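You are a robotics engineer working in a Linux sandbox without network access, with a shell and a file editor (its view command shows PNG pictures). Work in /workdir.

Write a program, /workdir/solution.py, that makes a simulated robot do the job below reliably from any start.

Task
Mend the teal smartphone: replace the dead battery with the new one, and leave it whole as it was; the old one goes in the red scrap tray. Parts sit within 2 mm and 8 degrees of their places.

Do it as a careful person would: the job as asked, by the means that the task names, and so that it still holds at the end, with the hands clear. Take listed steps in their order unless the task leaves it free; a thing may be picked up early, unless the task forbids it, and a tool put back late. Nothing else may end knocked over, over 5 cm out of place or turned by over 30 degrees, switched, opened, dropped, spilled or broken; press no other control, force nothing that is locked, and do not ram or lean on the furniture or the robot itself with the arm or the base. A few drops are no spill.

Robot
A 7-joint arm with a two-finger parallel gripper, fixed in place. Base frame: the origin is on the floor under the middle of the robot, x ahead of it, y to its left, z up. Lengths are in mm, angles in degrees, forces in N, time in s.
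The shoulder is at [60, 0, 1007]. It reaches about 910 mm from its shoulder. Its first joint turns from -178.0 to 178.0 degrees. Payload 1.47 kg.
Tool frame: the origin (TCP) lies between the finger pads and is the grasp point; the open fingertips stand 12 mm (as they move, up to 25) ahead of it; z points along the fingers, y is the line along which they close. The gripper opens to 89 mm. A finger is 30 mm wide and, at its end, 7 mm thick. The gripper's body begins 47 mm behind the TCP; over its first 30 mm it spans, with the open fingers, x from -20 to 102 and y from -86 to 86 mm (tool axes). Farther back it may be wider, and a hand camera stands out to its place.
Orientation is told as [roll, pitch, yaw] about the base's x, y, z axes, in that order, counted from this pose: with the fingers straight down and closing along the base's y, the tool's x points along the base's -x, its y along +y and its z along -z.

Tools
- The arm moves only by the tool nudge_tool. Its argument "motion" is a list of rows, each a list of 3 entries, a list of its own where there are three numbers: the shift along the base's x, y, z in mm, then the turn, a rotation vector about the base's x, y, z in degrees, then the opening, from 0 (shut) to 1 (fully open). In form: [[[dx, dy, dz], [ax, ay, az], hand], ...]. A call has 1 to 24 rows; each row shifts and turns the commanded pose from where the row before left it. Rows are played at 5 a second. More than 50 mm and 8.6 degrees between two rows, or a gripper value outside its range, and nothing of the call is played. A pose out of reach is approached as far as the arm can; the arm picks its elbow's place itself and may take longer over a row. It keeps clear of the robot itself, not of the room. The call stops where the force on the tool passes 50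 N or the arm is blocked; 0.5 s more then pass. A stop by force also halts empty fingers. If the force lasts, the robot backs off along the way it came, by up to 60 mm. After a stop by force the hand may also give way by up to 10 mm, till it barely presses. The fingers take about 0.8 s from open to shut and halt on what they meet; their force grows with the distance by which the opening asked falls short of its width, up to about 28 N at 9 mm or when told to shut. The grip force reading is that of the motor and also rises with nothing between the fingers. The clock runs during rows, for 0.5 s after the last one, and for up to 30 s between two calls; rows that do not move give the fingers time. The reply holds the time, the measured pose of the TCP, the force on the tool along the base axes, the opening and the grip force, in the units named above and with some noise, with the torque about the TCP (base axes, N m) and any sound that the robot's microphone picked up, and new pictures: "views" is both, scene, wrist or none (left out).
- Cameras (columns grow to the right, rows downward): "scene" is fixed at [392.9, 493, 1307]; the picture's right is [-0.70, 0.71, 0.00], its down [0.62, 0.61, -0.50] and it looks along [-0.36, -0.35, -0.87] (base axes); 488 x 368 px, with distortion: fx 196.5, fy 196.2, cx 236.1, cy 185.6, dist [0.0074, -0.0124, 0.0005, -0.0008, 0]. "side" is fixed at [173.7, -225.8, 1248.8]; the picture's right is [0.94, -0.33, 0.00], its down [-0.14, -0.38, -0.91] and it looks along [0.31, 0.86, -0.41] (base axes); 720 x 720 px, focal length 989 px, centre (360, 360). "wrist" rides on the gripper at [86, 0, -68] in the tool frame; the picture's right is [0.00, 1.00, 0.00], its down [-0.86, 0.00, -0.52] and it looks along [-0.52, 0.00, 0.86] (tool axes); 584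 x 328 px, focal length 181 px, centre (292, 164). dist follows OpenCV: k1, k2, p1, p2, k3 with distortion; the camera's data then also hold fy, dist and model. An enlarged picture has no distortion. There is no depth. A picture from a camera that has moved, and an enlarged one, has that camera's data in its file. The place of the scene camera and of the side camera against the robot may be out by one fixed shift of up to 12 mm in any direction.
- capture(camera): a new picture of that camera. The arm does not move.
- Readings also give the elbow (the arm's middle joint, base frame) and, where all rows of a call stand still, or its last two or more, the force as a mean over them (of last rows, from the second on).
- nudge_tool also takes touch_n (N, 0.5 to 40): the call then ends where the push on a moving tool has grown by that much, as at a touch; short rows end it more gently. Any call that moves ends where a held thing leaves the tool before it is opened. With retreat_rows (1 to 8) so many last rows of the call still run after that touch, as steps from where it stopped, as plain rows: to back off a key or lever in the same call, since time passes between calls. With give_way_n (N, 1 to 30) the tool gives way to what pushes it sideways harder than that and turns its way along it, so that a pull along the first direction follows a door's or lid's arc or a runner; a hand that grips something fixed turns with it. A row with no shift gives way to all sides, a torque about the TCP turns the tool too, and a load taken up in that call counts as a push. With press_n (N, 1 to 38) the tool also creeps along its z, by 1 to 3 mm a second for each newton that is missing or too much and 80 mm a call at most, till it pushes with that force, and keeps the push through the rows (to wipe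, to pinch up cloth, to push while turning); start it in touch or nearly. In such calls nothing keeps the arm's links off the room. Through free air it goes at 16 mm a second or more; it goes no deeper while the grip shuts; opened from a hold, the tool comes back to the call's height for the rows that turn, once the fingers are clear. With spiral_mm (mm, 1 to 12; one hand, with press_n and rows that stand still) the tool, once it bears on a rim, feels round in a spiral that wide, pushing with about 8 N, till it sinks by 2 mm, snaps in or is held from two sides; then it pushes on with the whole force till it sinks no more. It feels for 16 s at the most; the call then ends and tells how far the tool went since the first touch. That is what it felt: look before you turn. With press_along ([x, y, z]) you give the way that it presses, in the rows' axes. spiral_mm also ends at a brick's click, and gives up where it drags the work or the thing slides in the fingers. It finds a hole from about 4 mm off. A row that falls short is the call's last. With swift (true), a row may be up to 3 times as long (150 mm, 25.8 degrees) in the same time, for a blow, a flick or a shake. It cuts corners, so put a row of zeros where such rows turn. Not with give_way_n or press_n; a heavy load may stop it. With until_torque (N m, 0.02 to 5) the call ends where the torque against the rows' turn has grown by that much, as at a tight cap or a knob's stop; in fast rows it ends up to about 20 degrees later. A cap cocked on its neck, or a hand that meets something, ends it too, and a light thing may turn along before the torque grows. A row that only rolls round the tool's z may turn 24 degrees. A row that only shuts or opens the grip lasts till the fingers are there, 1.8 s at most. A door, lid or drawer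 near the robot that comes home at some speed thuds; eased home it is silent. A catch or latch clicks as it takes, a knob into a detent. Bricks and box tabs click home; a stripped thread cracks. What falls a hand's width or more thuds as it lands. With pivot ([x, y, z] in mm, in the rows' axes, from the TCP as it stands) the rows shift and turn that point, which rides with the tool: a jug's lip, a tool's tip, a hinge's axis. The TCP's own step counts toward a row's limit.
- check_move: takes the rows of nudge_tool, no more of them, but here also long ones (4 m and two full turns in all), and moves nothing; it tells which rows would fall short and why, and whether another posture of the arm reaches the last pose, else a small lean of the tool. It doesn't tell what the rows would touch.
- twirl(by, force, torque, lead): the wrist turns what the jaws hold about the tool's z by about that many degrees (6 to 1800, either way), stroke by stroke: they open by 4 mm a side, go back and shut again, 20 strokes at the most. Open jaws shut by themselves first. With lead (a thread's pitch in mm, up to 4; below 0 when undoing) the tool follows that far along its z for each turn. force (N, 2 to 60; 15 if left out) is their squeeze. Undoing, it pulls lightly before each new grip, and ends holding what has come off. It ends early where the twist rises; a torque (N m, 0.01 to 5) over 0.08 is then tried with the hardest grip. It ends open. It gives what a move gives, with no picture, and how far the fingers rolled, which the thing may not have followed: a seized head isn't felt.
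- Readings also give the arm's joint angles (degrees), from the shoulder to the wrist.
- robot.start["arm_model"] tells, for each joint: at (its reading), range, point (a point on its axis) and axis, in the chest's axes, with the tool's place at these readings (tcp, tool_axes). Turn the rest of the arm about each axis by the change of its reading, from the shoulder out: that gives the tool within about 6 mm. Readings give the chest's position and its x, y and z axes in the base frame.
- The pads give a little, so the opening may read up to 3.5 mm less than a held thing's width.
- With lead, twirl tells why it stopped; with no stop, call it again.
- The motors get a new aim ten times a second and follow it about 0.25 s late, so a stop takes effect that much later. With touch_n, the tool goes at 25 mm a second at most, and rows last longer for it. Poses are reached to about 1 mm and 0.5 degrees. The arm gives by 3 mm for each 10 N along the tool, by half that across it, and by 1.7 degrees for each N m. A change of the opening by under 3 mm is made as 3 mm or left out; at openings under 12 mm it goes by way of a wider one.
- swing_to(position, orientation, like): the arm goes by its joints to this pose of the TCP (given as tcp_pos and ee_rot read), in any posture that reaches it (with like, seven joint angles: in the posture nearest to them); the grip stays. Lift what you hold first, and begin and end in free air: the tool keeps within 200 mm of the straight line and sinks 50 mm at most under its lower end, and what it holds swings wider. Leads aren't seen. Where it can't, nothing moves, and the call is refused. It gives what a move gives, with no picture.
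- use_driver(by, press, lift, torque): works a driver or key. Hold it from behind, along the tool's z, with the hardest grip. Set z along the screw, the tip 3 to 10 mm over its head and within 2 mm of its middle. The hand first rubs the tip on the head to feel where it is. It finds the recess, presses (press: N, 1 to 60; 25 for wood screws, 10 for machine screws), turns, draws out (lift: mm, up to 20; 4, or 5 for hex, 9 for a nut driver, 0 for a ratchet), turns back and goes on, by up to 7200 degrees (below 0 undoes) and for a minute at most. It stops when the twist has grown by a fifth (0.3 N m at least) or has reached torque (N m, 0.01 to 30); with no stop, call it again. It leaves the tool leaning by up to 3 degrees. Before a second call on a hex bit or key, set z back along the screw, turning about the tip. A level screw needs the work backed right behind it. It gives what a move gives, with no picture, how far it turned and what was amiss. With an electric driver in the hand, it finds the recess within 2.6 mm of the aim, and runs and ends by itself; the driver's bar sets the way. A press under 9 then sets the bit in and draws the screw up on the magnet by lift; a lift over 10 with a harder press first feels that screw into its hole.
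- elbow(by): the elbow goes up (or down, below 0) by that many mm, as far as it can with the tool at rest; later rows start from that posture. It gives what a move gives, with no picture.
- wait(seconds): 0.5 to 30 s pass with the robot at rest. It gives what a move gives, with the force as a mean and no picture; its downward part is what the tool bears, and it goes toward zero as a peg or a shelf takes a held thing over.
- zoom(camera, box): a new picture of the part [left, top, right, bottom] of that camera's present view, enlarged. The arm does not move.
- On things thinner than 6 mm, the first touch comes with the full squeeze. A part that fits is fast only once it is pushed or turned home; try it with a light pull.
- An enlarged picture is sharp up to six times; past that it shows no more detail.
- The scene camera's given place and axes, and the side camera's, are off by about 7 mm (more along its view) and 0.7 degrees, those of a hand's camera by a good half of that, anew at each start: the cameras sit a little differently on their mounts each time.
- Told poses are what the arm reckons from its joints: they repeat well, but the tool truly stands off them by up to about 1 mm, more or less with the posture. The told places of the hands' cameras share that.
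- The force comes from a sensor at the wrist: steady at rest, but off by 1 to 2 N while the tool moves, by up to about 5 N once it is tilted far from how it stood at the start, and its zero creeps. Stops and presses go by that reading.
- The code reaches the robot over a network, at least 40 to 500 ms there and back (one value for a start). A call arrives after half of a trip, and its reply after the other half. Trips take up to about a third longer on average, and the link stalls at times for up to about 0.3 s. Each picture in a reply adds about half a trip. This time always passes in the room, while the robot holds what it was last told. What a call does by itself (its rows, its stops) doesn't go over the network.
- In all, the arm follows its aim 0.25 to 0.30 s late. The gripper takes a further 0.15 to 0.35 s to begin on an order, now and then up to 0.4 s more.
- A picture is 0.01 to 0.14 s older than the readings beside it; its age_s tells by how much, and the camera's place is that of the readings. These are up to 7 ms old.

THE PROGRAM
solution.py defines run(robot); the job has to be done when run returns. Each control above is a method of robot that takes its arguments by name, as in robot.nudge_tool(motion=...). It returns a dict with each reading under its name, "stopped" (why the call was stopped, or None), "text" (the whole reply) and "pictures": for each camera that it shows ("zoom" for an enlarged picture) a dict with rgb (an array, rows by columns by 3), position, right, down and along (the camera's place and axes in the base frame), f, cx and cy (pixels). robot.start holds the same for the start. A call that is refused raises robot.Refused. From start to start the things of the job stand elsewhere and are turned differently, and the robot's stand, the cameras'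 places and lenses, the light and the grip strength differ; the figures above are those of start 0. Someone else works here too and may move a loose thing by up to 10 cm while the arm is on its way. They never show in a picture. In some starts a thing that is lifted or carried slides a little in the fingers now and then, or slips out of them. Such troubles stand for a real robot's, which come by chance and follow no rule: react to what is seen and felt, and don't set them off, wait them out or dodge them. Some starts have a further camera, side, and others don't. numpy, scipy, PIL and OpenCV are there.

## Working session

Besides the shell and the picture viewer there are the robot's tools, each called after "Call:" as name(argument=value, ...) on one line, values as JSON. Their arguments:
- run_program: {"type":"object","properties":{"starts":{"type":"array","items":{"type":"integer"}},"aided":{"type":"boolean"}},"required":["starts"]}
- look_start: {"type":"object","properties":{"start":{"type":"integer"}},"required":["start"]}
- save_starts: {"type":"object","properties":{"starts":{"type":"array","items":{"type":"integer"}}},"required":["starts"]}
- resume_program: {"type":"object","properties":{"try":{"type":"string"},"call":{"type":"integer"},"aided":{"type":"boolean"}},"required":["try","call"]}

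Start 0 reads:
t: 0.0
tcp_pos: [256.3, 281.5, 1080.0]
ee_rot: [0.1, -0.1, -0.1]
wrist_force: [0.0, 0.0, 0.0]
wrist_torque: [0.0, 0.0, 0.0]
finger_gap: 88.8
gripper_force: 0.0
joint angles: [54.6, -26.3, 0.4, 123.6, 0.2, 82.6, -125.0]
elbow: [12.2, -66.8, 1293.1]
chest position: [0.0, -0.1, 1006.8]
chest axes: [[1.0, 0.0002, 0.0], [-0.0002, 1.0, 0.0], [0.0, 0.0, 1.0]]
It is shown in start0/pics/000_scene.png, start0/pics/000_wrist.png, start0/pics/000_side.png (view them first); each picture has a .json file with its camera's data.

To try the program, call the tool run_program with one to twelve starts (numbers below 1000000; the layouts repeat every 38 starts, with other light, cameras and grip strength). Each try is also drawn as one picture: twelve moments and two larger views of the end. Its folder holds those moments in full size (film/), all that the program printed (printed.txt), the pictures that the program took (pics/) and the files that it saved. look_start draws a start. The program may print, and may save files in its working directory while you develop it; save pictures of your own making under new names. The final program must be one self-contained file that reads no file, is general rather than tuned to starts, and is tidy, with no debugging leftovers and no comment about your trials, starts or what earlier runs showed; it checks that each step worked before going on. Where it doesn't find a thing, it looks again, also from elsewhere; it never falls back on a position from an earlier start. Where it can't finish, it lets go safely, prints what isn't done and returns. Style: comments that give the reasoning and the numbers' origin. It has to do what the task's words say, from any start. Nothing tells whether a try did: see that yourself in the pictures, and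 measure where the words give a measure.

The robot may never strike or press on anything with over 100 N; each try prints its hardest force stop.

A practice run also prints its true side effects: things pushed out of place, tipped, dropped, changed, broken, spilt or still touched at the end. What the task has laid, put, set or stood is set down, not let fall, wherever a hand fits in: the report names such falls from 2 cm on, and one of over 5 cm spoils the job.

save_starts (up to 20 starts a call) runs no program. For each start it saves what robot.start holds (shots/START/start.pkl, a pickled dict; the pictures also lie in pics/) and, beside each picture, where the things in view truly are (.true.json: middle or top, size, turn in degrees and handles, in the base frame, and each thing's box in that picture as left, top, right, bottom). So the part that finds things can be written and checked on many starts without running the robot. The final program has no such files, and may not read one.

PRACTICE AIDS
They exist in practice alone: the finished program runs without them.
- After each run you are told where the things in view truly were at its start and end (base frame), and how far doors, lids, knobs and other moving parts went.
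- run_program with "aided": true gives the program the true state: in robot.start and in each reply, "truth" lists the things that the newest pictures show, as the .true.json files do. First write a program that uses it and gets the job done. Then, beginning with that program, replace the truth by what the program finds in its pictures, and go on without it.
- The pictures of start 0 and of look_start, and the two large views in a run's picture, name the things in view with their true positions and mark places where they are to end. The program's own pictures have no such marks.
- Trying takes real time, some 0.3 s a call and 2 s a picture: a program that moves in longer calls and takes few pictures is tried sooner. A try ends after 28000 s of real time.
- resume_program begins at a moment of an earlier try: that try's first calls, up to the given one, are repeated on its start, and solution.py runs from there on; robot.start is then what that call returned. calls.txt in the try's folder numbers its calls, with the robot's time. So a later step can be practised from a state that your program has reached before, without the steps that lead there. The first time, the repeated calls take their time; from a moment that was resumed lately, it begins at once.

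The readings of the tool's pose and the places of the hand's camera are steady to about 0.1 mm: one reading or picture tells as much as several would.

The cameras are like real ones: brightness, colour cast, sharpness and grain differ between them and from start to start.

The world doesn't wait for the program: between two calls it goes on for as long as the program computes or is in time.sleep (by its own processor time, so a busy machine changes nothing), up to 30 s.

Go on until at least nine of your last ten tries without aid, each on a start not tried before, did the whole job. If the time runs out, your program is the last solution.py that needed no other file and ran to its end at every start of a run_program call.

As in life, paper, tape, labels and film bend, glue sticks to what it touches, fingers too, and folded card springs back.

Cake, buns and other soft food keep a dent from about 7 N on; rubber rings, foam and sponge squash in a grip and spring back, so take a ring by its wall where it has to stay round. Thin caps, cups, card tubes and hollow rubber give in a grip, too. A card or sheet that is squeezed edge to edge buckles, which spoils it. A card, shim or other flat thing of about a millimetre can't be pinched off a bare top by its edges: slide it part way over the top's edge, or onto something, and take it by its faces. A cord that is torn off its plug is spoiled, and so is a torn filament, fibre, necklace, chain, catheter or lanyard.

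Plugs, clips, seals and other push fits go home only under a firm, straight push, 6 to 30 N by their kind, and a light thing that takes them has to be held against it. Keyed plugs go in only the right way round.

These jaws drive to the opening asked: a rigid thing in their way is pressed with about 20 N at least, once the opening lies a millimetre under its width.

```bash
cd /workdir; ls -laR . | head -50; cat start0/pics/*.json
```

```text
.:
total 16
drwxr-xr-x  4 agent agent 4096 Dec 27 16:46 .
drwxr-xr-x 22 root  root  4096 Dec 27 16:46 ..
drwxr-xr-x  2 agent agent 4096 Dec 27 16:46 pics
drwxr-xr-x  3 agent agent 4096 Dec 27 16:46 start0

./pics:
total 8
drwxr-xr-x 2 agent agent 4096 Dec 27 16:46 .
drwxr-xr-x 4 agent agent 4096 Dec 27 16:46 ..

./start0:
total 12
drwxr-xr-x 3 agent agent 4096 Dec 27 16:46 .
drwxr-xr-x 4 agent agent 4096 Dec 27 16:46 ..
drwxr-xr-x 2 agent agent 4096 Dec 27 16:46 pics

./start0/pics:
total 1332
drwxr-xr-x 2 agent agent   4096 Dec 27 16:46 .
drwxr-xr-x 3 agent agent   4096 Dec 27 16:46 ..
-rw-r--r-- 1 agent agent    274 Jan  1  1970 000_scene.json
-rw-r--r-- 1 agent agent 237260 Jan  1  1970 000_scene.png
-rw-r--r-- 1 agent agent    197 Jan  1  1970 000_side.json
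-rw-r--r-- 1 agent agent 828157 Jan  1  1970 000_side.png
-rw-r--r-- 1 agent agent    193 Jan  1  1970 000_wrist.json
-rw-r--r-- 1 agent agent 272589 Jan  1  1970 000_wrist.png
{"position": [392.9, 493.0, 1307.0], "right": [-0.7025, 0.7117, 0.0], "down": [0.6165, 0.6086, -0.4995], "along": [-0.3554, -0.3509, -0.8663], "f": 196.5, "cx": 236.1, "cy": 185.6, "fy": 196.2, "dist": [0.0074, -0.0124, 0.0005, -0.0008, 0], "model": "radial", "age_s": 0.02}{"position": [173.7, -225.8, 1248.8], "right": [0.9422, -0.3349, 0.0], "down": [-0.1357, -0.3817, -0.9143], "along": [0.3062, 0.8615, -0.4051], "f": 989.1, "cx": 360.0, "cy": 360.0, "age_s": 0.022}{"position": [170.3, 280.8, 1147.1], "right": [0.0015, 1.0, 0.0011], "down": [0.8558, -0.0018, 0.5172], "along": [0.5172, 0.0001, -0.8558], "f": 180.8, "cx": 292.0, "cy": 164.0, "age_s": 0.047}
```

View /workdir/start0/pics/000_scene.png

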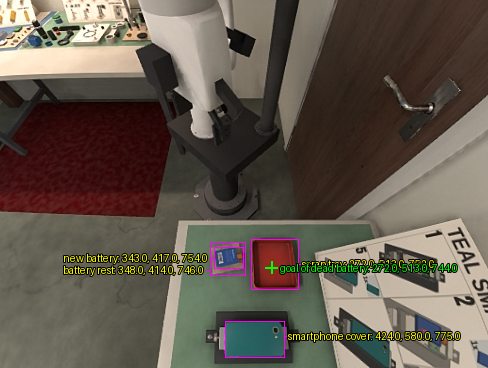

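View /workdir/start0/pics/000_wrist.png

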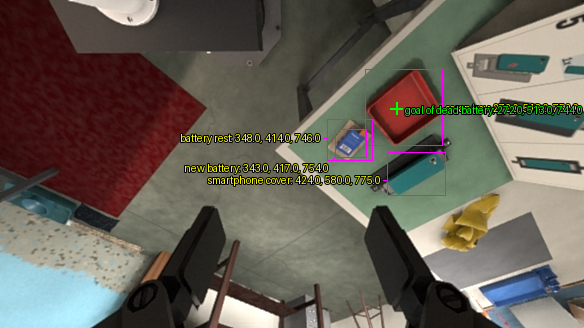

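View /workdir/start0/pics/000_side.png

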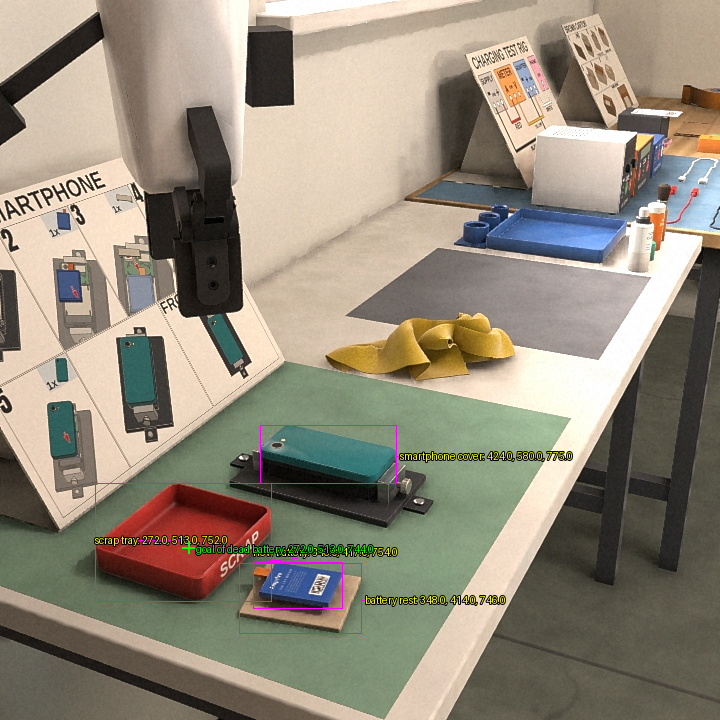

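Call:
save_starts(starts=[0,1,2,3,4,5,6,7,8,9,10,11,12,13,14,15,16,17,18,19])

```text
shots/0: start.pkl, pics/000_scene.true.json, pics/000_wrist.true.json, pics/000_side.true.json
shots/1: start.pkl, pics/000_scene.true.json, pics/000_wrist.true.json, pics/000_side.true.json
shots/2: start.pkl, pics/000_scene.true.json, pics/000_wrist.true.json, pics/000_side.true.json
shots/3: start.pkl, pics/000_scene.true.json, pics/000_wrist.true.json, pics/000_side.true.json
shots/4: start.pkl, pics/000_scene.true.json, pics/000_wrist.true.json, pics/000_side.true.json
shots/5: start.pkl, pics/000_scene.true.json, pics/000_wrist.true.json, pics/000_side.true.json
shots/6: start.pkl, pics/000_scene.true.json, pics/000_wrist.true.json, pics/000_side.true.json
shots/7: start.pkl, pics/000_scene.true.json, pics/000_wrist.true.json, pics/000_side.true.json
shots/8: start.pkl, pics/000_scene.true.json, pics/000_wrist.true.json, pics/000_side.true.json
shots/9: start.pkl, pics/000_scene.true.json, pics/000_wrist.true.json, pics/000_side.true.json
shots/10: start.pkl, pics/000_scene.true.json, pics/000_wrist.true.json, pics/000_side.true.json
shots/11: start.pkl, pics/000_scene.true.json, pics/000_wrist.true.json, pics/000_side.true.json
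shots/12: start.pkl, pics/000_scene.true.json, pics/000_wrist.true.json, pics/000_side.true.json
shots/13: start.pkl, pics/000_scene.true.json, pics/000_wrist.true.json, pics/000_side.true.json
shots/14: start.pkl, pics/000_scene.true.json, pics/000_wrist.true.json, pics/000_side.true.json
shots/15: start.pkl, pics/000_scene.true.json, pics/000_wrist.true.json, pics/000_side.true.json
shots/16: start.pkl, pics/000_scene.true.json, pics/000_wrist.true.json, pics/000_side.true.json
shots/17: start.pkl, pics/000_scene.true.json, pics/000_wrist.true.json, pics/000_side.true.json
shots/18: start.pkl, pics/000_scene.true.json, pics/000_wrist.true.json, pics/000_side.true.json
shots/19: start.pkl, pics/000_scene.true.json, pics/000_wrist.true.json, pics/000_side.true.json
```

Call:
look_start(start=1)

```text
t: 0.0
tcp_pos: [-36.3, 528.9, 1049.4]
ee_rot: [0.0, 0.0, 0.0]
wrist_force: [0.0, 0.0, 0.0]
wrist_torque: [0.0, 0.0, 0.0]
finger_gap: 88.8
gripper_force: 0.1
joint angles: [99.9, 11.6, 0.4, 89.1, -0.1, 79.3, -79.6]
elbow: [41.0, 109.1, 1283.2]
chest position: [-0.0, -0.1, 1007.0]
chest axes: [[1.0, 0.0002, 0.0], [-0.0002, 1.0, 0.0], [0.0, 0.0, 1.0]]
pictures: runs/002_start1/pics/000_scene.png, runs/002_start1/pics/000_wrist.png, runs/002_start1/pics/000_side.png
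```

```bash
cd /workdir; cat shots/0/pics/000_side.true.json; echo; cat shots/0/pics/000_scene.true.json; echo; python3 -c "
import pickle
d=pickle.load(open('shots/0/start.pkl','rb'))
for k,v in d.items():
    if k=='pictures':
        for c,p in v.items(): print(c,{a:(b if a!='rgb' else b.shape) for a,b in p.items()})
    else: print(k,':',v)
"; nproc; free -g; python3 -c "import cv2,scipy,numpy;print(cv2.__version__,scipy.__version__,numpy.__version__)"; pip list 2>/dev/null
```

```text
{"time_s": 0.0, "things": [{"name": "new battery", "centre": [343.0, 417.0, 754.0], "size": [42.0, 71.0, 5.0], "yaw": 56.0, "tilt": 0, "foot_top_z": [752.0, 757.0], "box": [253, 562, 342, 608]}, {"name": "smartphone cover", "centre": [424.0, 580.0, 775.0], "size": [59.0, 124.0, 8.0], "yaw": 45.0, "tilt": 0, "foot_top_z": [771.0, 779.0], "box": [260, 425, 396, 483]}, {"name": "red scrap tray", "top": [272.0, 513.0, 744.0], "size": [114.0, 104.0], "yaw": 45.0}, {"name": "battery rest", "centre": [348.0, 414.0, 746.0], "size": [70.0, 84.0, 12.0], "yaw": 56.0, "tilt": 0, "foot_top_z": [740.0, 752.0], "box": [239, 563, 361, 633]}, {"name": "scrap tray", "centre": [272.0, 513.0, 752.0], "size": [120.0, 110.0, 25.0], "yaw": 45.0, "tilt": 0, "foot_top_z": [740.0, 765.0], "box": [95, 483, 271, 601]}]}
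{"time_s": 0.0, "things": [{"name": "new battery", "centre": [343.0, 417.0, 754.0], "size": [42.0, 71.0, 5.0], "yaw": 56.0, "tilt": 0, "foot_top_z": [752.0, 757.0], "box": [214, 247, 243, 268]}, {"name": "smartphone cover", "centre": [424.0, 580.0, 775.0], "size": [59.0, 124.0, 8.0], "yaw": 45.0, "tilt": 0, "foot_top_z": [771.0, 779.0], "box": [225, 321, 284, 357]}, {"name": "red scrap tray", "top": [272.0, 513.0, 744.0], "size": [114.0, 104.0], "yaw": 45.0}, {"name": "battery rest", "centre": [348.0, 414.0, 746.0], "size": [70.0, 84.0, 12.0], "yaw": 56.0, "tilt": 0, "foot_top_z": [740.0, 752.0], "box": [210, 242, 245, 275]}, {"name": "scrap tray", "centre": [272.0, 513.0, 752.0], "size": [120.0, 110.0, 25.0], "yaw": 45.0, "tilt": 0, "foot_top_z": [740.0, 765.0], "box": [251, 239, 298, 289]}]}
stopped : None
text : t: 0.0
tcp_pos: [256.3, 281.5, 1080.0]
ee_rot: [0.1, -0.1, -0.1]
wrist_force: [0.0, 0.0, 0.0]
wrist_torque: [0.0, 0.0, 0.0]
finger_gap: 88.8
gripper_force: 0.0
joint angles: [54.6, -26.3, 0.4, 123.6, 0.2, 82.6, -125.0]
elbow: [12.2, -66.8, 1293.1]
chest position: [0.0, -0.1, 1006.8]
chest axes: [[1.0, 0.0002, 0.0], [-0.0002, 1.0, 0.0], [0.0, 0.0, 1.0]]
t : 0.0
tcp_pos : [256.3, 281.5, 1080.0]
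ee_rot : [0.1, -0.1, -0.1]
wrist_force : [0.0, 0.0, 0.0]
wrist_torque : [0.0, 0.0, 0.0]
finger_gap : 88.8
gripper_force : 0.0
joint angles : [54.6, -26.3, 0.4, 123.6, 0.2, 82.6, -125.0]
elbow : [12.2, -66.8, 1293.1]
chest position : [0.0, -0.1, 1006.8]
chest axes : [[1.0, 0.0002, 0.0], [-0.0002, 1.0, 0.0], [0.0, 0.0, 1.0]]
scene {'position': array([ 392.9,  493. , 1307. ]), 'right': array([-0.7025,  0.7117,  0.    ]), 'down': array([ 0.6165,  0.6086, -0.4995]), 'along': array([-0.3554, -0.3509, -0.8663]), 'f': 196.5, 'cx': 236.1, 'cy': 185.6, 'fy': 196.2, 'dist': array([ 0.0074, -0.0124,  0.0005, -0.0008,  0.    ]), 'model': 'radial', 'age_s': 0.02, 'rgb': (368, 488, 3)}
wrist {'position': array([ 170.3,  280.8, 1147.1]), 'right': array([0.0015, 1.    , 0.0011]), 'down': array([ 0.8558, -0.0018,  0.5172]), 'along': array([ 5.172e-01,  1.000e-04, -8.558e-01]), 'f': 180.8, 'cx': 292.0, 'cy': 164.0, 'age_s': 0.047, 'rgb': (328, 584, 3)}
side {'position': array([ 173.7, -225.8, 1248.8]), 'right': array([ 0.9422, -0.3349,  0.    ]), 'down': array([-0.1357, -0.3817, -0.9143]), 'along': array([ 0.3062,  0.8615, -0.4051]), 'f': 989.1, 'cx': 360.0, 'cy': 360.0, 'age_s': 0.022, 'rgb': (720, 720, 3)}
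arm_model : {'at': [54.6, -26.32, 0.37, 123.56, 0.18, 82.61, -125.02], 'range': [[-175.0, 175.0], [-116.0, 118.0], [-175.0, 175.0], [-3.0, 181.0], [-175.0, 175.0], [-95.0, 178.0], [-175.0, 175.0]], 'point': [[60.0, 0.0, 0.0], [60.0, 0.0, 0.0], [-15.3, -105.9, 262.6], [11.7, -67.4, 285.9], [212.5, 218.8, 319.6], [212.5, 218.8, 319.6], [256.3, 281.2, 222.8]], 'axis': [[0.0, 0.0, 1.0], [-0.8151, 0.5793, 0.0], [-0.2569, -0.3614, 0.8963], [-0.8184, 0.5746, -0.0029], [0.5703, 0.8117, -0.1259], [-0.8182, 0.5749, 0.0002], [0.0013, 0.0023, -1.0]], 'slides': [False, False, False, False, False, False, False], 'tcp': [256.5, 281.5, 73.0], 'tool_axes': [[-1.0, 0.0012, -0.0013], [0.0012, 1.0, 0.0023], [0.0013, 0.0023, -1.0]]}
2
               total        used        free      shared  buff/cache   available
Mem:               3           0           3           0           0           3
Swap:              0           0           0
4.12.0 1.16.1 2.3.5
```

View /workdir/runs/002_start1/pics/000_side.png

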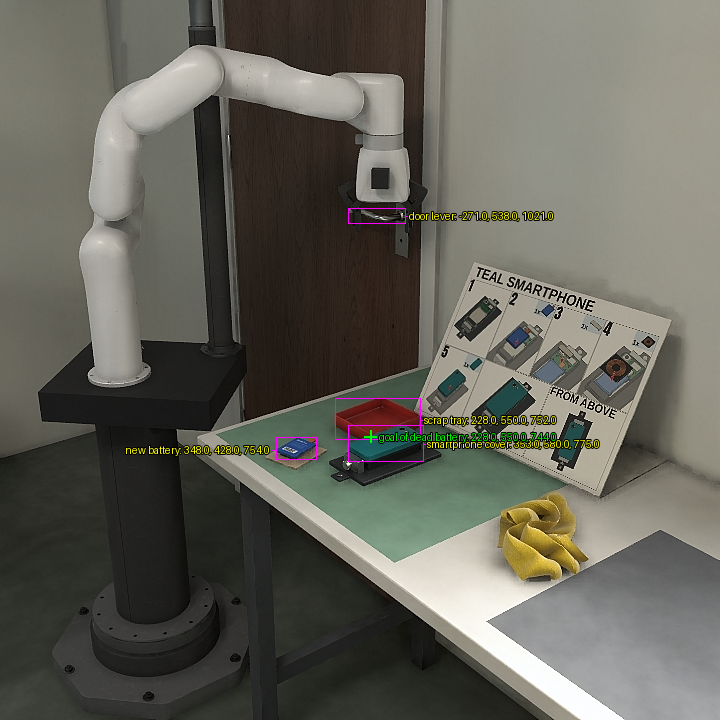

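View /workdir/runs/002_start1/pics/000_scene.png

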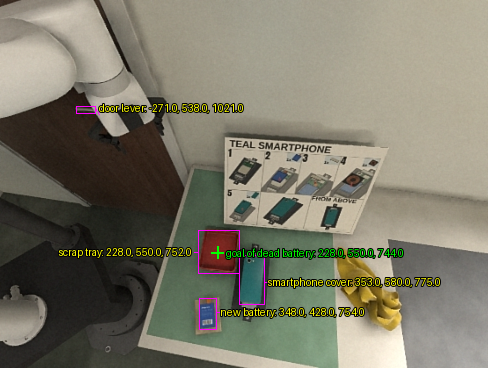

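```bash
cd /workdir; cat > solution.py <<'EOF'
def run(robot):
    for box in ([420,250,680,510],[455,270,545,360],[495,280,585,370],[530,300,620,390],[580,310,675,405],[425,335,515,425],[470,360,560,450],[530,385,620,475],[325,385,445,505],[260,415,340,495]):
        r=robot.zoom(camera="side",box=box)
        p=r["pictures"]["zoom"]
        print(p["rgb"].shape,p["f"],p["cx"],p["cy"])
    print(r["text"])
EOF
python3 - <<'EOF'
import json,pickle,glob
for s in range(20):
    d=pickle.load(open(f'/workdir/shots/{s}/start.pkl','rb'))
    print(s,d['tcp_pos'],d['ee_rot'],d['chest position'],{c:(p['rgb'].shape[:2],p['f']) for c,p in d['pictures'].items()})
    seen={}
    for f in glob.glob(f'/workdir/shots/{s}/pics/*.true.json'):
        for t in json.load(open(f))['things']:
            seen[t['name']]=t
    for n,t in sorted(seen.items()):
        print('    ',n,t.get('centre',t.get('top')),t.get('size'),t.get('yaw'))
EOF
```

```text
0 [256.3, 281.5, 1080.0] [0.1, -0.1, -0.1] [0.0, -0.1, 1006.8] {'scene': ((368, 488), 196.5), 'wrist': ((328, 584), 180.8), 'side': ((720, 720), 989.1)}
     battery rest [348.0, 414.0, 746.0] [70.0, 84.0, 12.0] 56.0
     new battery [343.0, 417.0, 754.0] [42.0, 71.0, 5.0] 56.0
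     red scrap tray [272.0, 513.0, 744.0] [114.0, 104.0] 45.0
     scrap tray [272.0, 513.0, 752.0] [120.0, 110.0, 25.0] 45.0
     smartphone cover [424.0, 580.0, 775.0] [59.0, 124.0, 8.0] 45.0
1 [-36.3, 528.9, 1049.4] [0.0, 0.0, 0.0] [-0.0, -0.1, 1007.0] {'scene': ((368, 488), 224.1), 'wrist': ((328, 584), 180.8), 'side': ((720, 720), 989.1)}
     door lever [-271.0, 538.0, 1021.0] None None
     new battery [348.0, 428.0, 754.0] [42.0, 71.0, 5.0] 60.0
     red scrap tray [228.0, 550.0, 744.0] [114.0, 104.0] -42.0
     scrap tray [228.0, 550.0, 752.0] [120.0, 110.0, 25.0] -42.0
     smartphone cover [353.0, 580.0, 775.0] [59.0, 124.0, 8.0] 45.0
2 [-97.1, 417.5, 1026.3] [0.0, 0.0, 0.1] [-0.0, 0.1, 1006.9] {'scene': ((368, 488), 245.9), 'wrist': ((328, 584), 180.8), 'side': ((720, 720), 752.1)}
     door [-511.0, 298.0, 999.0] None None
     door lever [-307.0, 502.0, 1021.0] None None
     new battery [277.0, 384.0, 754.0] [42.0, 71.0, 5.0] 78.0
     red scrap tray [166.0, 477.0, 744.0] [114.0, 104.0] 45.0
     scrap tray [166.0, 477.0, 752.0] [120.0, 110.0, 25.0] 45.0
     smartphone cover [318.0, 545.0, 775.0] [59.0, 124.0, 8.0] 45.0
3 [459.9, 225.6, 1075.8] [0.0, 0.0, 0.1] [-0.0, -0.1, 1006.9] {'scene': ((368, 488), 207.9), 'wrist': ((328, 584), 180.8), 'side': ((720, 720), 989.1)}
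     battery rest [337.0, 408.0, 746.0] [70.0, 84.0, 12.0] 34.0
     new battery [334.0, 414.0, 754.0] [42.0, 71.0, 5.0] 34.0
     red scrap tray [272.0, 513.0, 744.0] [114.0, 104.0] 45.0
     smartphone cover [424.0, 580.0, 775.0] [59.0, 124.0, 8.0] 45.0
4 [234.1, 433.0, 1024.2] [0.0, 0.0, 0.0] [-0.1, 0.1, 1007.1] {'scene': ((368, 488), 269.5), 'wrist': ((328, 584), 180.8), 'side': ((720, 720), 747.7)}
     battery rest [376.0, 328.0, 746.0] [70.0, 84.0, 12.0] 76.0
     door lever [-200.0, 467.0, 1021.0] None None
     new battery [370.0, 330.0, 754.0] [42.0, 71.0, 5.0] 76.0
     red scrap tray [272.0, 442.0, 744.0] [114.0, 104.0] 45.0
     scrap tray [272.0, 442.0, 752.0] [120.0, 110.0, 25.0] 45.0
     smartphone cover [424.0, 509.0, 775.0] [59.0, 124.0, 8.0] 45.0
     smartphone leaflet [239.0, 681.0, 873.0] [420.0, 193.0, 265.0] 40.0
5 [300.9, 438.6, 1035.1] [0.0, 0.0, 0.0] [0.0, -0.0, 1006.9] {'scene': ((368, 488), 258.4), 'wrist': ((328, 584), 180.8), 'side': ((720, 720), 989.1)}
     battery rest [323.0, 316.0, 746.0] [70.0, 84.0, 12.0] 59.0
     new battery [317.0, 319.0, 754.0] [42.0, 71.0, 5.0] 59.0
     red scrap tray [201.0, 442.0, 744.0] [114.0, 104.0] 45.0
     scrap tray [201.0, 442.0, 752.0] [120.0, 110.0, 25.0] 45.0
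     smartphone cover [353.0, 509.0, 775.0] [59.0, 124.0, 8.0] 45.0
     smartphone leaflet [198.0, 722.0, 873.0] [420.0, 193.0, 265.0] 49.0
6 [-36.6, 459.8, 1002.5] [0.0, 0.0, 0.0] [0.1, -0.1, 1007.0] {'scene': ((368, 488), 253.8), 'wrist': ((328, 584), 180.8), 'side': ((720, 720), 986.1)}
     battery rest [283.0, 384.0, 746.0] [70.0, 84.0, 12.0] 62.0
     door lever [-342.0, 538.0, 1021.0] None None
     new battery [277.0, 387.0, 754.0] [42.0, 71.0, 5.0] 62.0
     red scrap tray [131.0, 513.0, 744.0] [114.0, 104.0] 45.0
     scrap tray [131.0, 513.0, 752.0] [120.0, 110.0, 25.0] 45.0
     smartphone cover [283.0, 580.0, 775.0] [59.0, 124.0, 8.0] 45.0
     smartphone leaflet [81.0, 741.0, 873.0] [420.0, 193.0, 265.0] 44.0
7 [362.8, 147.1, 1095.3] [0.0, 0.0, 0.0] [0.2, -0.0, 1007.0] {'scene': ((368, 488), 229.2), 'wrist': ((328, 584), 180.8), 'side': ((720, 720), 735.9)}
     battery rest [387.0, 289.0, 746.0] [70.0, 84.0, 12.0] 46.0
     new battery [382.0, 293.0, 754.0] [42.0, 71.0, 5.0] 46.0
     red scrap tray [308.0, 407.0, 744.0] [114.0, 104.0] 45.0
     scrap tray [308.0, 407.0, 752.0] [120.0, 110.0, 25.0] 45.0
     smartphone cover [460.0, 474.0, 775.0] [59.0, 124.0, 8.0] 45.0
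8 [446.0, 163.1, 993.0] [0.0, 0.0, 0.0] [-0.0, 0.0, 1006.9] {'scene': ((368, 488), 211.4), 'wrist': ((328, 584), 180.8), 'side': ((720, 720), 792.1)}
     battery rest [236.0, 274.0, 746.0] [70.0, 84.0, 12.0] 26.0
     new battery [233.0, 279.0, 754.0] [42.0, 71.0, 5.0] 26.0
     red scrap tray [166.0, 407.0, 744.0] [114.0, 104.0] 45.0
     scrap tray [166.0, 407.0, 752.0] [120.0, 110.0, 25.0] 45.0
     smartphone cover [318.0, 474.0, 775.0] [59.0, 124.0, 8.0] 45.0
9 [-22.3, 443.8, 1019.0] [-0.1, 0.0, 0.1] [-0.1, 0.1, 1007.1] {'scene': ((368, 488), 217.6), 'wrist': ((328, 584), 180.8), 'side': ((720, 720), 792.2)}
     battery rest [293.0, 301.0, 746.0] [70.0, 84.0, 12.0] 47.0
     new battery [288.0, 306.0, 754.0] [42.0, 71.0, 5.0] 47.0
     red scrap tray [201.0, 442.0, 744.0] [114.0, 104.0] 45.0
     scrap tray [201.0, 442.0, 752.0] [120.0, 110.0, 25.0] 45.0
     smartphone cover [353.0, 509.0, 775.0] [59.0, 124.0, 8.0] 45.0
     smartphone leaflet [177.0, 683.0, 873.0] [420.0, 193.0, 265.0] 46.0
10 [209.4, 392.6, 1024.5] [-0.1, 0.0, 0.2] [0.2, -0.1, 1007.1] {'scene': ((368, 488), 267.9), 'wrist': ((328, 584), 180.8), 'side': ((720, 720), 741.6)}
     battery rest [353.0, 441.0, 746.0] [70.0, 84.0, 12.0] 34.0
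     new battery [349.0, 447.0, 754.0] [42.0, 71.0, 5.0] 34.0
     red scrap tray [261.0, 566.0, 744.0] [114.0, 104.0] -150.0
     scrap tray [261.0, 566.0, 752.0] [120.0, 110.0, 25.0] -150.0
     smartphone cover [389.0, 615.0, 775.0] [59.0, 124.0, 8.0] 45.0
     smartphone leaflet [170.0, 776.0, 873.0] [420.0, 193.0, 265.0] 45.0
11 [476.6, 91.5, 1076.1] [0.0, 0.0, 0.0] [0.2, -0.1, 1007.1] {'scene': ((368, 488), 214.4), 'wrist': ((328, 584), 180.8), 'side': ((720, 720), 759.6)}
     battery rest [339.0, 295.0, 746.0] [70.0, 84.0, 12.0] 45.0
     new battery [335.0, 300.0, 754.0] [42.0, 71.0, 5.0] 45.0
     red scrap tray [201.0, 371.0, 744.0] [114.0, 104.0] 45.0
     smartphone cover [353.0, 438.0, 775.0] [59.0, 124.0, 8.0] 45.0
12 [422.0, 328.5, 1032.5] [0.0, -0.1, -0.1] [-0.0, 0.0, 1006.9] {'scene': ((368, 488), 224.8), 'wrist': ((328, 584), 180.8), 'side': ((720, 720), 989.1)}
     battery rest [394.0, 352.0, 746.0] [70.0, 84.0, 12.0] 23.0
     new battery [392.0, 358.0, 754.0] [42.0, 71.0, 5.0] 23.0
     red scrap tray [272.0, 442.0, 744.0] [114.0, 104.0] 45.0
     scrap tray [272.0, 442.0, 752.0] [120.0, 110.0, 25.0] 45.0
     smartphone cover [424.0, 509.0, 775.0] [59.0, 124.0, 8.0] 45.0
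13 [112.8, 344.8, 1022.6] [0.0, 0.0, 0.0] [0.1, -0.0, 1007.0] {'scene': ((368, 488), 250.7), 'wrist': ((328, 584), 180.8), 'side': ((720, 720), 769.1)}
     battery rest [321.0, 402.0, 746.0] [70.0, 84.0, 12.0] 18.0
     door lever [-271.0, 538.0, 1021.0] None None
     new battery [319.0, 409.0, 754.0] [42.0, 71.0, 5.0] 18.0
     red scrap tray [229.0, 506.0, 744.0] [114.0, 104.0] 122.0
     scrap tray [229.0, 506.0, 752.0] [120.0, 110.0, 25.0] 122.0
     smartphone cover [353.0, 580.0, 775.0] [59.0, 124.0, 8.0] 45.0
14 [214.3, 360.0, 1053.7] [0.0, 0.0, 0.0] [-0.1, -0.1, 1007.0] {'scene': ((368, 488), 228.8), 'wrist': ((328, 584), 180.8), 'side': ((720, 720), 778.2)}
     battery rest [437.0, 363.0, 746.0] [70.0, 84.0, 12.0] 66.0
     door lever [-200.0, 467.0, 1021.0] None None
     new battery [431.0, 366.0, 754.0] [42.0, 71.0, 5.0] 66.0
     red scrap tray [272.0, 442.0, 744.0] [114.0, 104.0] 45.0
     scrap tray [272.0, 442.0, 752.0] [120.0, 110.0, 25.0] 45.0
     smartphone cover [424.0, 509.0, 775.0] [59.0, 124.0, 8.0] 45.0
     smartphone leaflet [229.0, 671.0, 873.0] [420.0, 193.0, 265.0] 49.0
15 [155.7, 495.7, 998.5] [0.0, 0.0, 0.0] [-0.0, 0.1, 1007.0] {'scene': ((368, 488), 244.8), 'wrist': ((328, 584), 180.8), 'side': ((720, 720), 989.1)}
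     battery rest [254.0, 309.0, 746.0] [70.0, 84.0, 12.0] 28.0
     door lever [-271.0, 467.0, 1021.0] None None
     new battery [251.0, 314.0, 754.0] [42.0, 71.0, 5.0] 28.0
     red scrap tray [202.0, 442.0, 744.0] [114.0, 104.0] 45.0
     scrap tray [202.0, 442.0, 752.0] [120.0, 110.0, 25.0] 45.0
     smartphone cover [354.0, 509.0, 775.0] [59.0, 124.0, 8.0] 45.0
     smartphone leaflet [170.0, 700.0, 873.0] [420.0, 193.0, 265.0] 41.0
16 [336.8, 325.6, 995.4] [0.0, 0.0, -0.1] [-0.0, -0.0, 1007.0] {'scene': ((368, 488), 241.5), 'wrist': ((328, 584), 180.8), 'side': ((720, 720), 744.8)}
     battery rest [299.0, 365.0, 746.0] [70.0, 84.0, 12.0] 46.0
     new battery [294.0, 369.0, 754.0] [42.0, 71.0, 5.0] 46.0
     red scrap tray [227.0, 517.0, 744.0] [114.0, 104.0] 31.0
     scrap tray [227.0, 517.0, 752.0] [120.0, 110.0, 25.0] 31.0
     smartphone cover [353.0, 580.0, 775.0] [59.0, 124.0, 8.0] 45.0
17 [-67.2, 453.0, 1085.6] [0.0, 0.0, 0.0] [0.0, 0.2, 1007.0] {'scene': ((368, 488), 249.8), 'wrist': ((328, 584), 180.8), 'side': ((720, 720), 989.1)}
     door lever [-342.0, 538.0, 1021.0] None None
     new battery [303.0, 425.0, 754.0] [42.0, 71.0, 5.0] 32.0
     red scrap tray [131.0, 513.0, 744.0] [114.0, 104.0] 45.0
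     scrap tray [131.0, 513.0, 752.0] [120.0, 110.0, 25.0] 45.0
     smartphone cover [283.0, 580.0, 775.0] [59.0, 124.0, 8.0] 45.0
     smartphone leaflet [88.0, 710.0, 873.0] [420.0, 193.0, 265.0] 45.0
18 [273.1, 384.8, 1046.0] [0.0, 0.0, 0.0] [0.2, -0.0, 1007.1] {'scene': ((368, 488), 216.6), 'wrist': ((328, 584), 180.8), 'side': ((720, 720), 989.1)}
     battery rest [424.0, 420.0, 746.0] [70.0, 84.0, 12.0] 14.0
     new battery [422.0, 427.0, 754.0] [42.0, 71.0, 5.0] 14.0
     red scrap tray [272.0, 513.0, 744.0] [114.0, 104.0] 45.0
     scrap tray [272.0, 513.0, 752.0] [120.0, 110.0, 25.0] 45.0
     smartphone cover [424.0, 580.0, 775.0] [59.0, 124.0, 8.0] 45.0
19 [129.5, 447.7, 994.9] [0.0, 0.0, 0.0] [-0.0, -0.0, 1006.9] {'scene': ((368, 488), 246.5), 'wrist': ((328, 584), 180.8), 'side': ((720, 720), 704.8)}
     battery rest [218.0, 304.0, 746.0] [70.0, 84.0, 12.0] 66.0
     new battery [212.0, 306.0, 754.0] [42.0, 71.0, 5.0] 66.0
     red scrap tray [131.0, 442.0, 744.0] [114.0, 104.0] 45.0
     scrap tray [131.0, 442.0, 752.0] [120.0, 110.0, 25.0] 45.0
     smartphone cover [283.0, 509.0, 775.0] [59.0, 124.0, 8.0] 45.0
     smartphone leaflet [152.0, 738.0, 873.0] [420.0, 193.0, 265.0] 45.0
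```

Call:
run_program(starts=[1], aided=true)

```text
start 1: the program ran to its end; ended at 2 s after 10 calls; force stops 0; side effects: none; picture: runs/003_start1/film.png
truly, at the start (base frame, mm): new battery middle [348.0, 428.0, 754.0], turned 60.0 degrees; smartphone cover middle [353.0, 580.0, 775.0], turned 45.0 degrees; red scrap tray top [228.0, 550.0, 744.0], turned -42.0 degrees; door lever middle [-271.0, 538.0, 1021.0], turned to -0.0 degrees (shut 0.0, open 40.0); scrap tray middle [228.0, 550.0, 752.0], turned -42.0 degrees
truly, at the end (base frame, mm): new battery middle [348.0, 428.0, 754.0], turned 60.0 degrees; smartphone cover middle [353.0, 580.0, 775.0], turned 45.0 degrees; red scrap tray top [228.0, 550.0, 744.0], turned -42.0 degrees; door lever middle [-271.0, 538.0, 1021.0], turned to -0.0 degrees (shut 0.0, open 40.0); scrap tray middle [228.0, 550.0, 752.0], turned -42.0 degrees
truly, parts that move: door lever turns from 0 (shut) to 40 (open) degrees: -0 at the start, -0 to -0 on the way, -0 at the end
(720, 720, 3) 2739.0 -166.2 304.6
(720, 720, 3) 7912.7 -760.0 720.0
(720, 720, 3) 7912.7 -1080.0 640.0
(720, 720, 3) 7912.7 -1360.0 480.0
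(720, 720, 3) 7496.3 -1667.4 378.9
(720, 720, 3) 7912.7 -520.0 200.0
(720, 720, 3) 7912.7 -880.0 0.0
(720, 720, 3) 7912.7 -1360.0 -200.0
(720, 720, 3) 5934.6 210.0 -150.0
(720, 720, 3) 8901.8 900.0 -495.0
9.00 times; it has an f, cx and cy of its own
```

```bash
cd /workdir; ls runs/003_start1 runs/003_start1/pics; cat runs/003_start1/calls.txt; python3 - <<'EOF'
from PIL import Image
import glob
fs=sorted(glob.glob('/workdir/runs/003_start1/pics/*zoom*.png'))
print(fs)
ims=[Image.open(f) for f in fs]
W=Image.new('RGB',(1440,1440))
for i,k in enumerate([1,2,3,4]): W.paste(ims[k],((i%2)*720,(i//2)*720))
W.save('/workdir/pics/a.png')
W=Image.new('RGB',(1440,1440))
for i,k in enumerate([5,6,7,8]): W.paste(ims[k],((i%2)*720,(i//2)*720))
W.save('/workdir/pics/b.png')
EOF
```

```text
runs/003_start1:
calls.txt
film
film.png
pics
printed.txt
solution.py

runs/003_start1/pics:
000_scene.json
000_scene.png
000_side.json
000_side.png
000_wrist.json
000_wrist.png
001_zoom.json
001_zoom.png
002_zoom.json
002_zoom.png
003_zoom.json
003_zoom.png
004_zoom.json
004_zoom.png
005_zoom.json
005_zoom.png
006_zoom.json
006_zoom.png
007_zoom.json
007_zoom.png
008_zoom.json
008_zoom.png
009_zoom.json
009_zoom.png
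010_zoom.json
010_zoom.png
1 0.1 s zoom
2 0.3 s zoom
3 0.5 s zoom
4 0.7 s zoom
5 0.8 s zoom
6 1.0 s zoom
7 1.2 s zoom
8 1.3 s zoom
9 1.5 s zoom
10 1.7 s zoom
['/workdir/runs/003_start1/pics/001_zoom.png', '/workdir/runs/003_start1/pics/002_zoom.png', '/workdir/runs/003_start1/pics/003_zoom.png', '/workdir/runs/003_start1/pics/004_zoom.png', '/workdir/runs/003_start1/pics/005_zoom.png', '/workdir/runs/003_start1/pics/006_zoom.png', '/workdir/runs/003_start1/pics/007_zoom.png', '/workdir/runs/003_start1/pics/008_zoom.png', '/workdir/runs/003_start1/pics/009_zoom.png', '/workdir/runs/003_start1/pics/010_zoom.png']
```

View /workdir/pics/a.png

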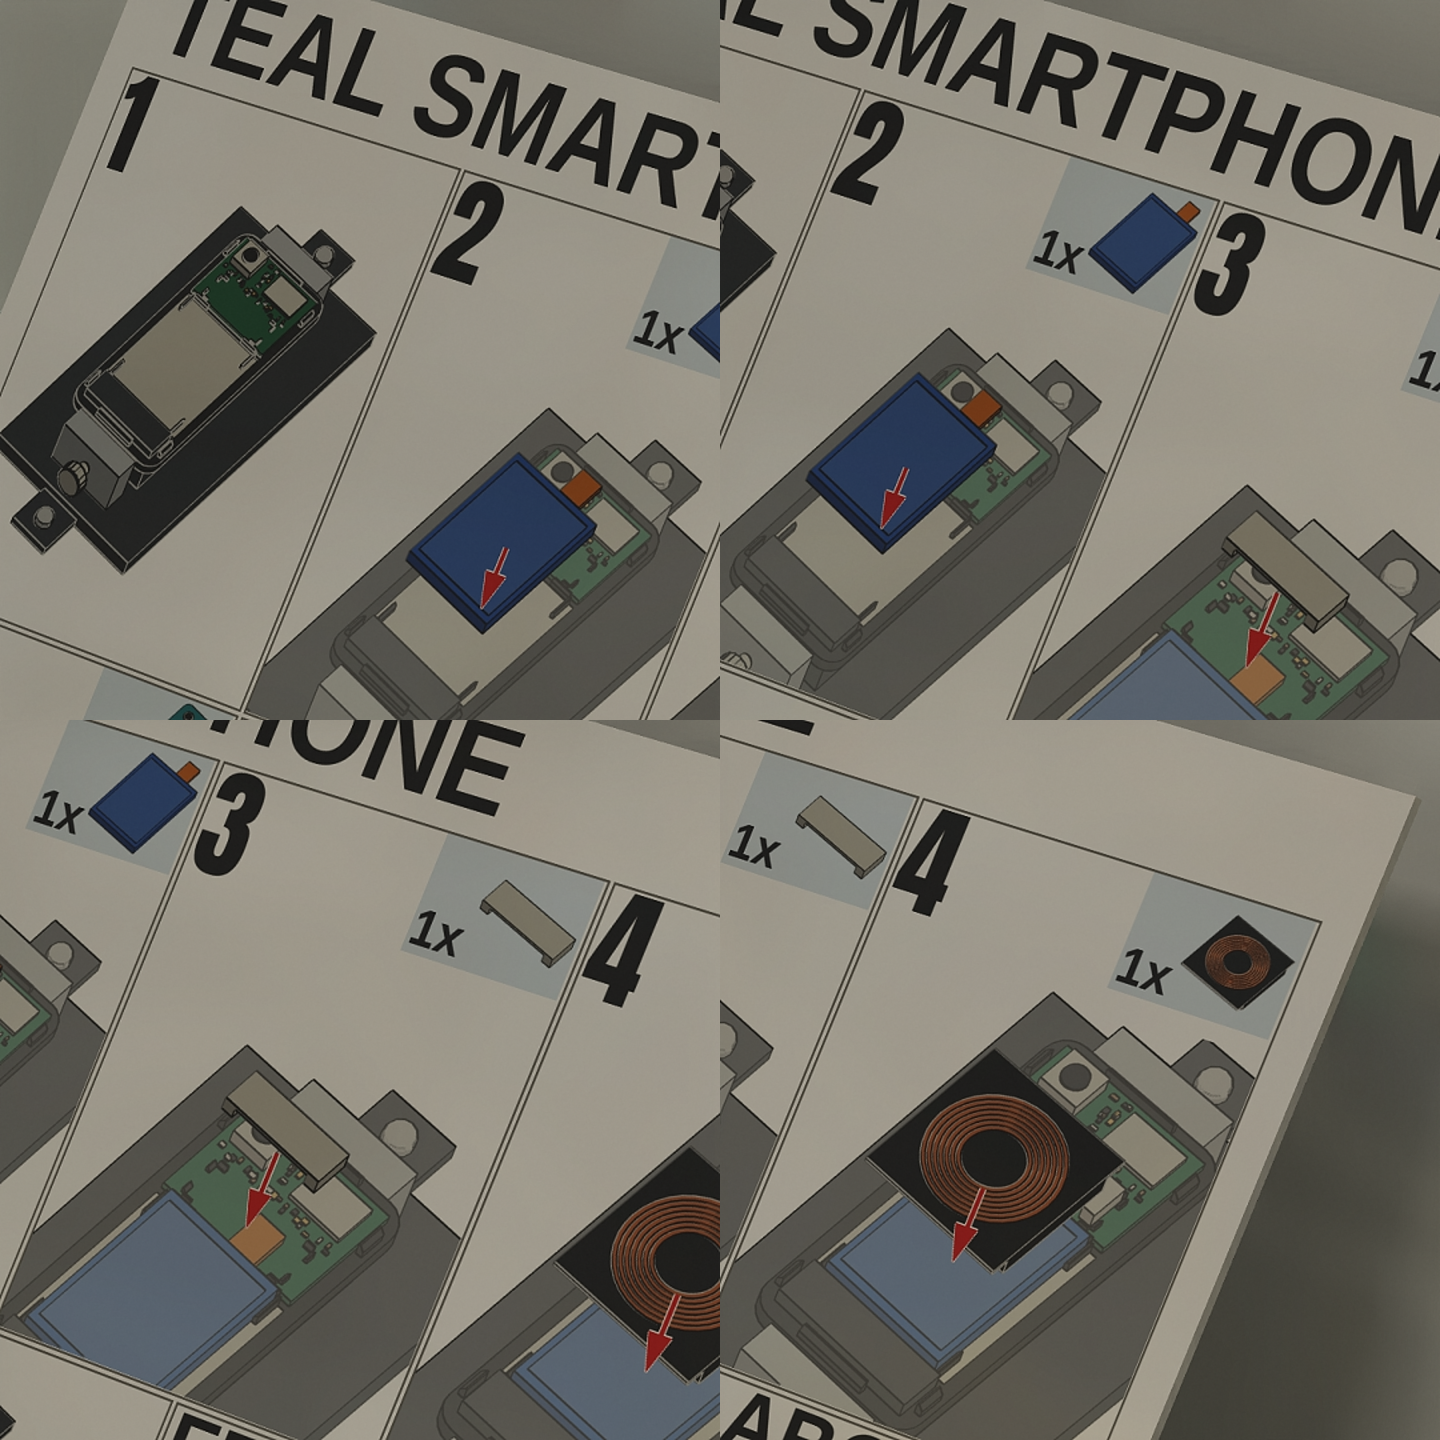

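View /workdir/pics/b.png

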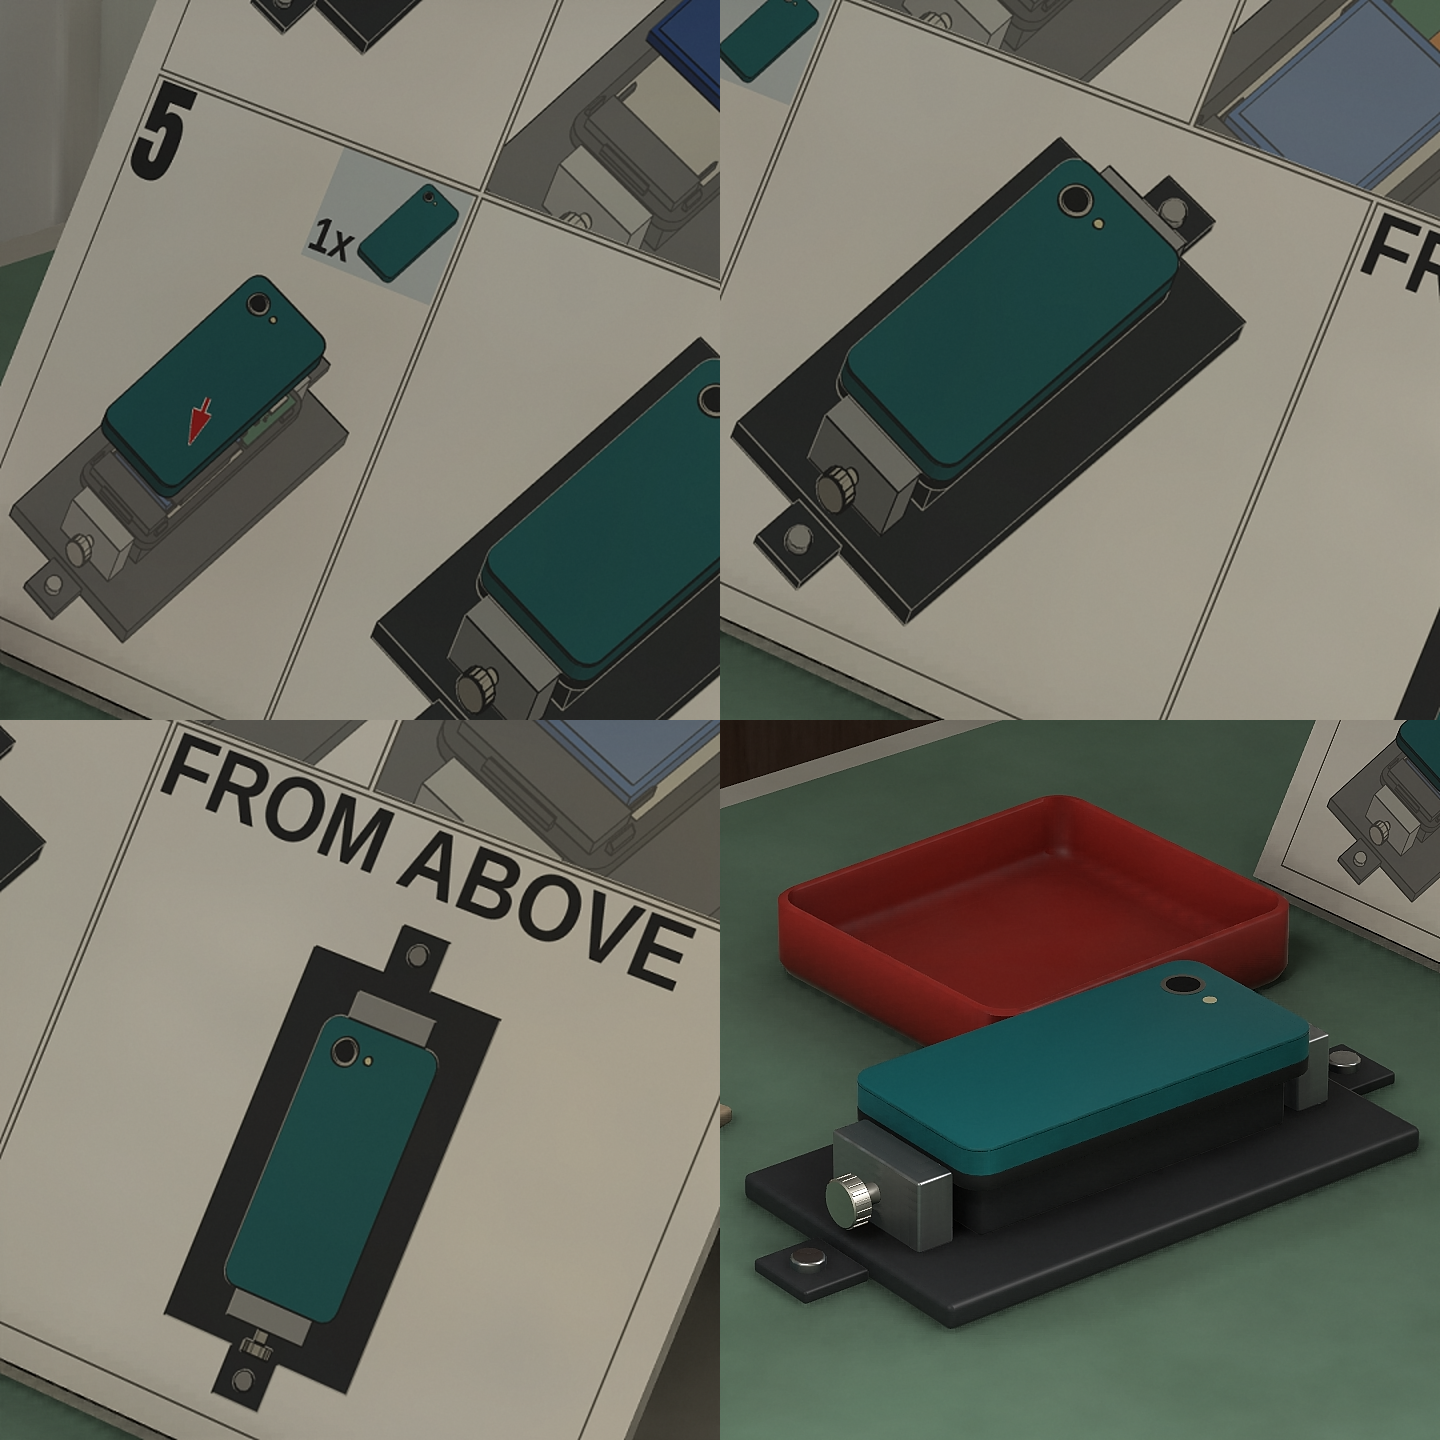

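```bash
cd /workdir; python3 - <<'EOF'
from PIL import Image
W=Image.new('RGB',(488*4,368*5))
for s in range(20):
    W.paste(Image.open(f'shots/{s}/pics/000_scene.png'),((s%4)*488,(s//4)*368))
W.save('pics/a.png')
W=Image.new('RGB',(584*3,328*7))
for s in range(20):
    W.paste(Image.open(f'shots/{s}/pics/000_wrist.png'),((s%3)*584,(s//3)*328))
W.save('pics/b.png')
EOF
```

```text
(no output)
```

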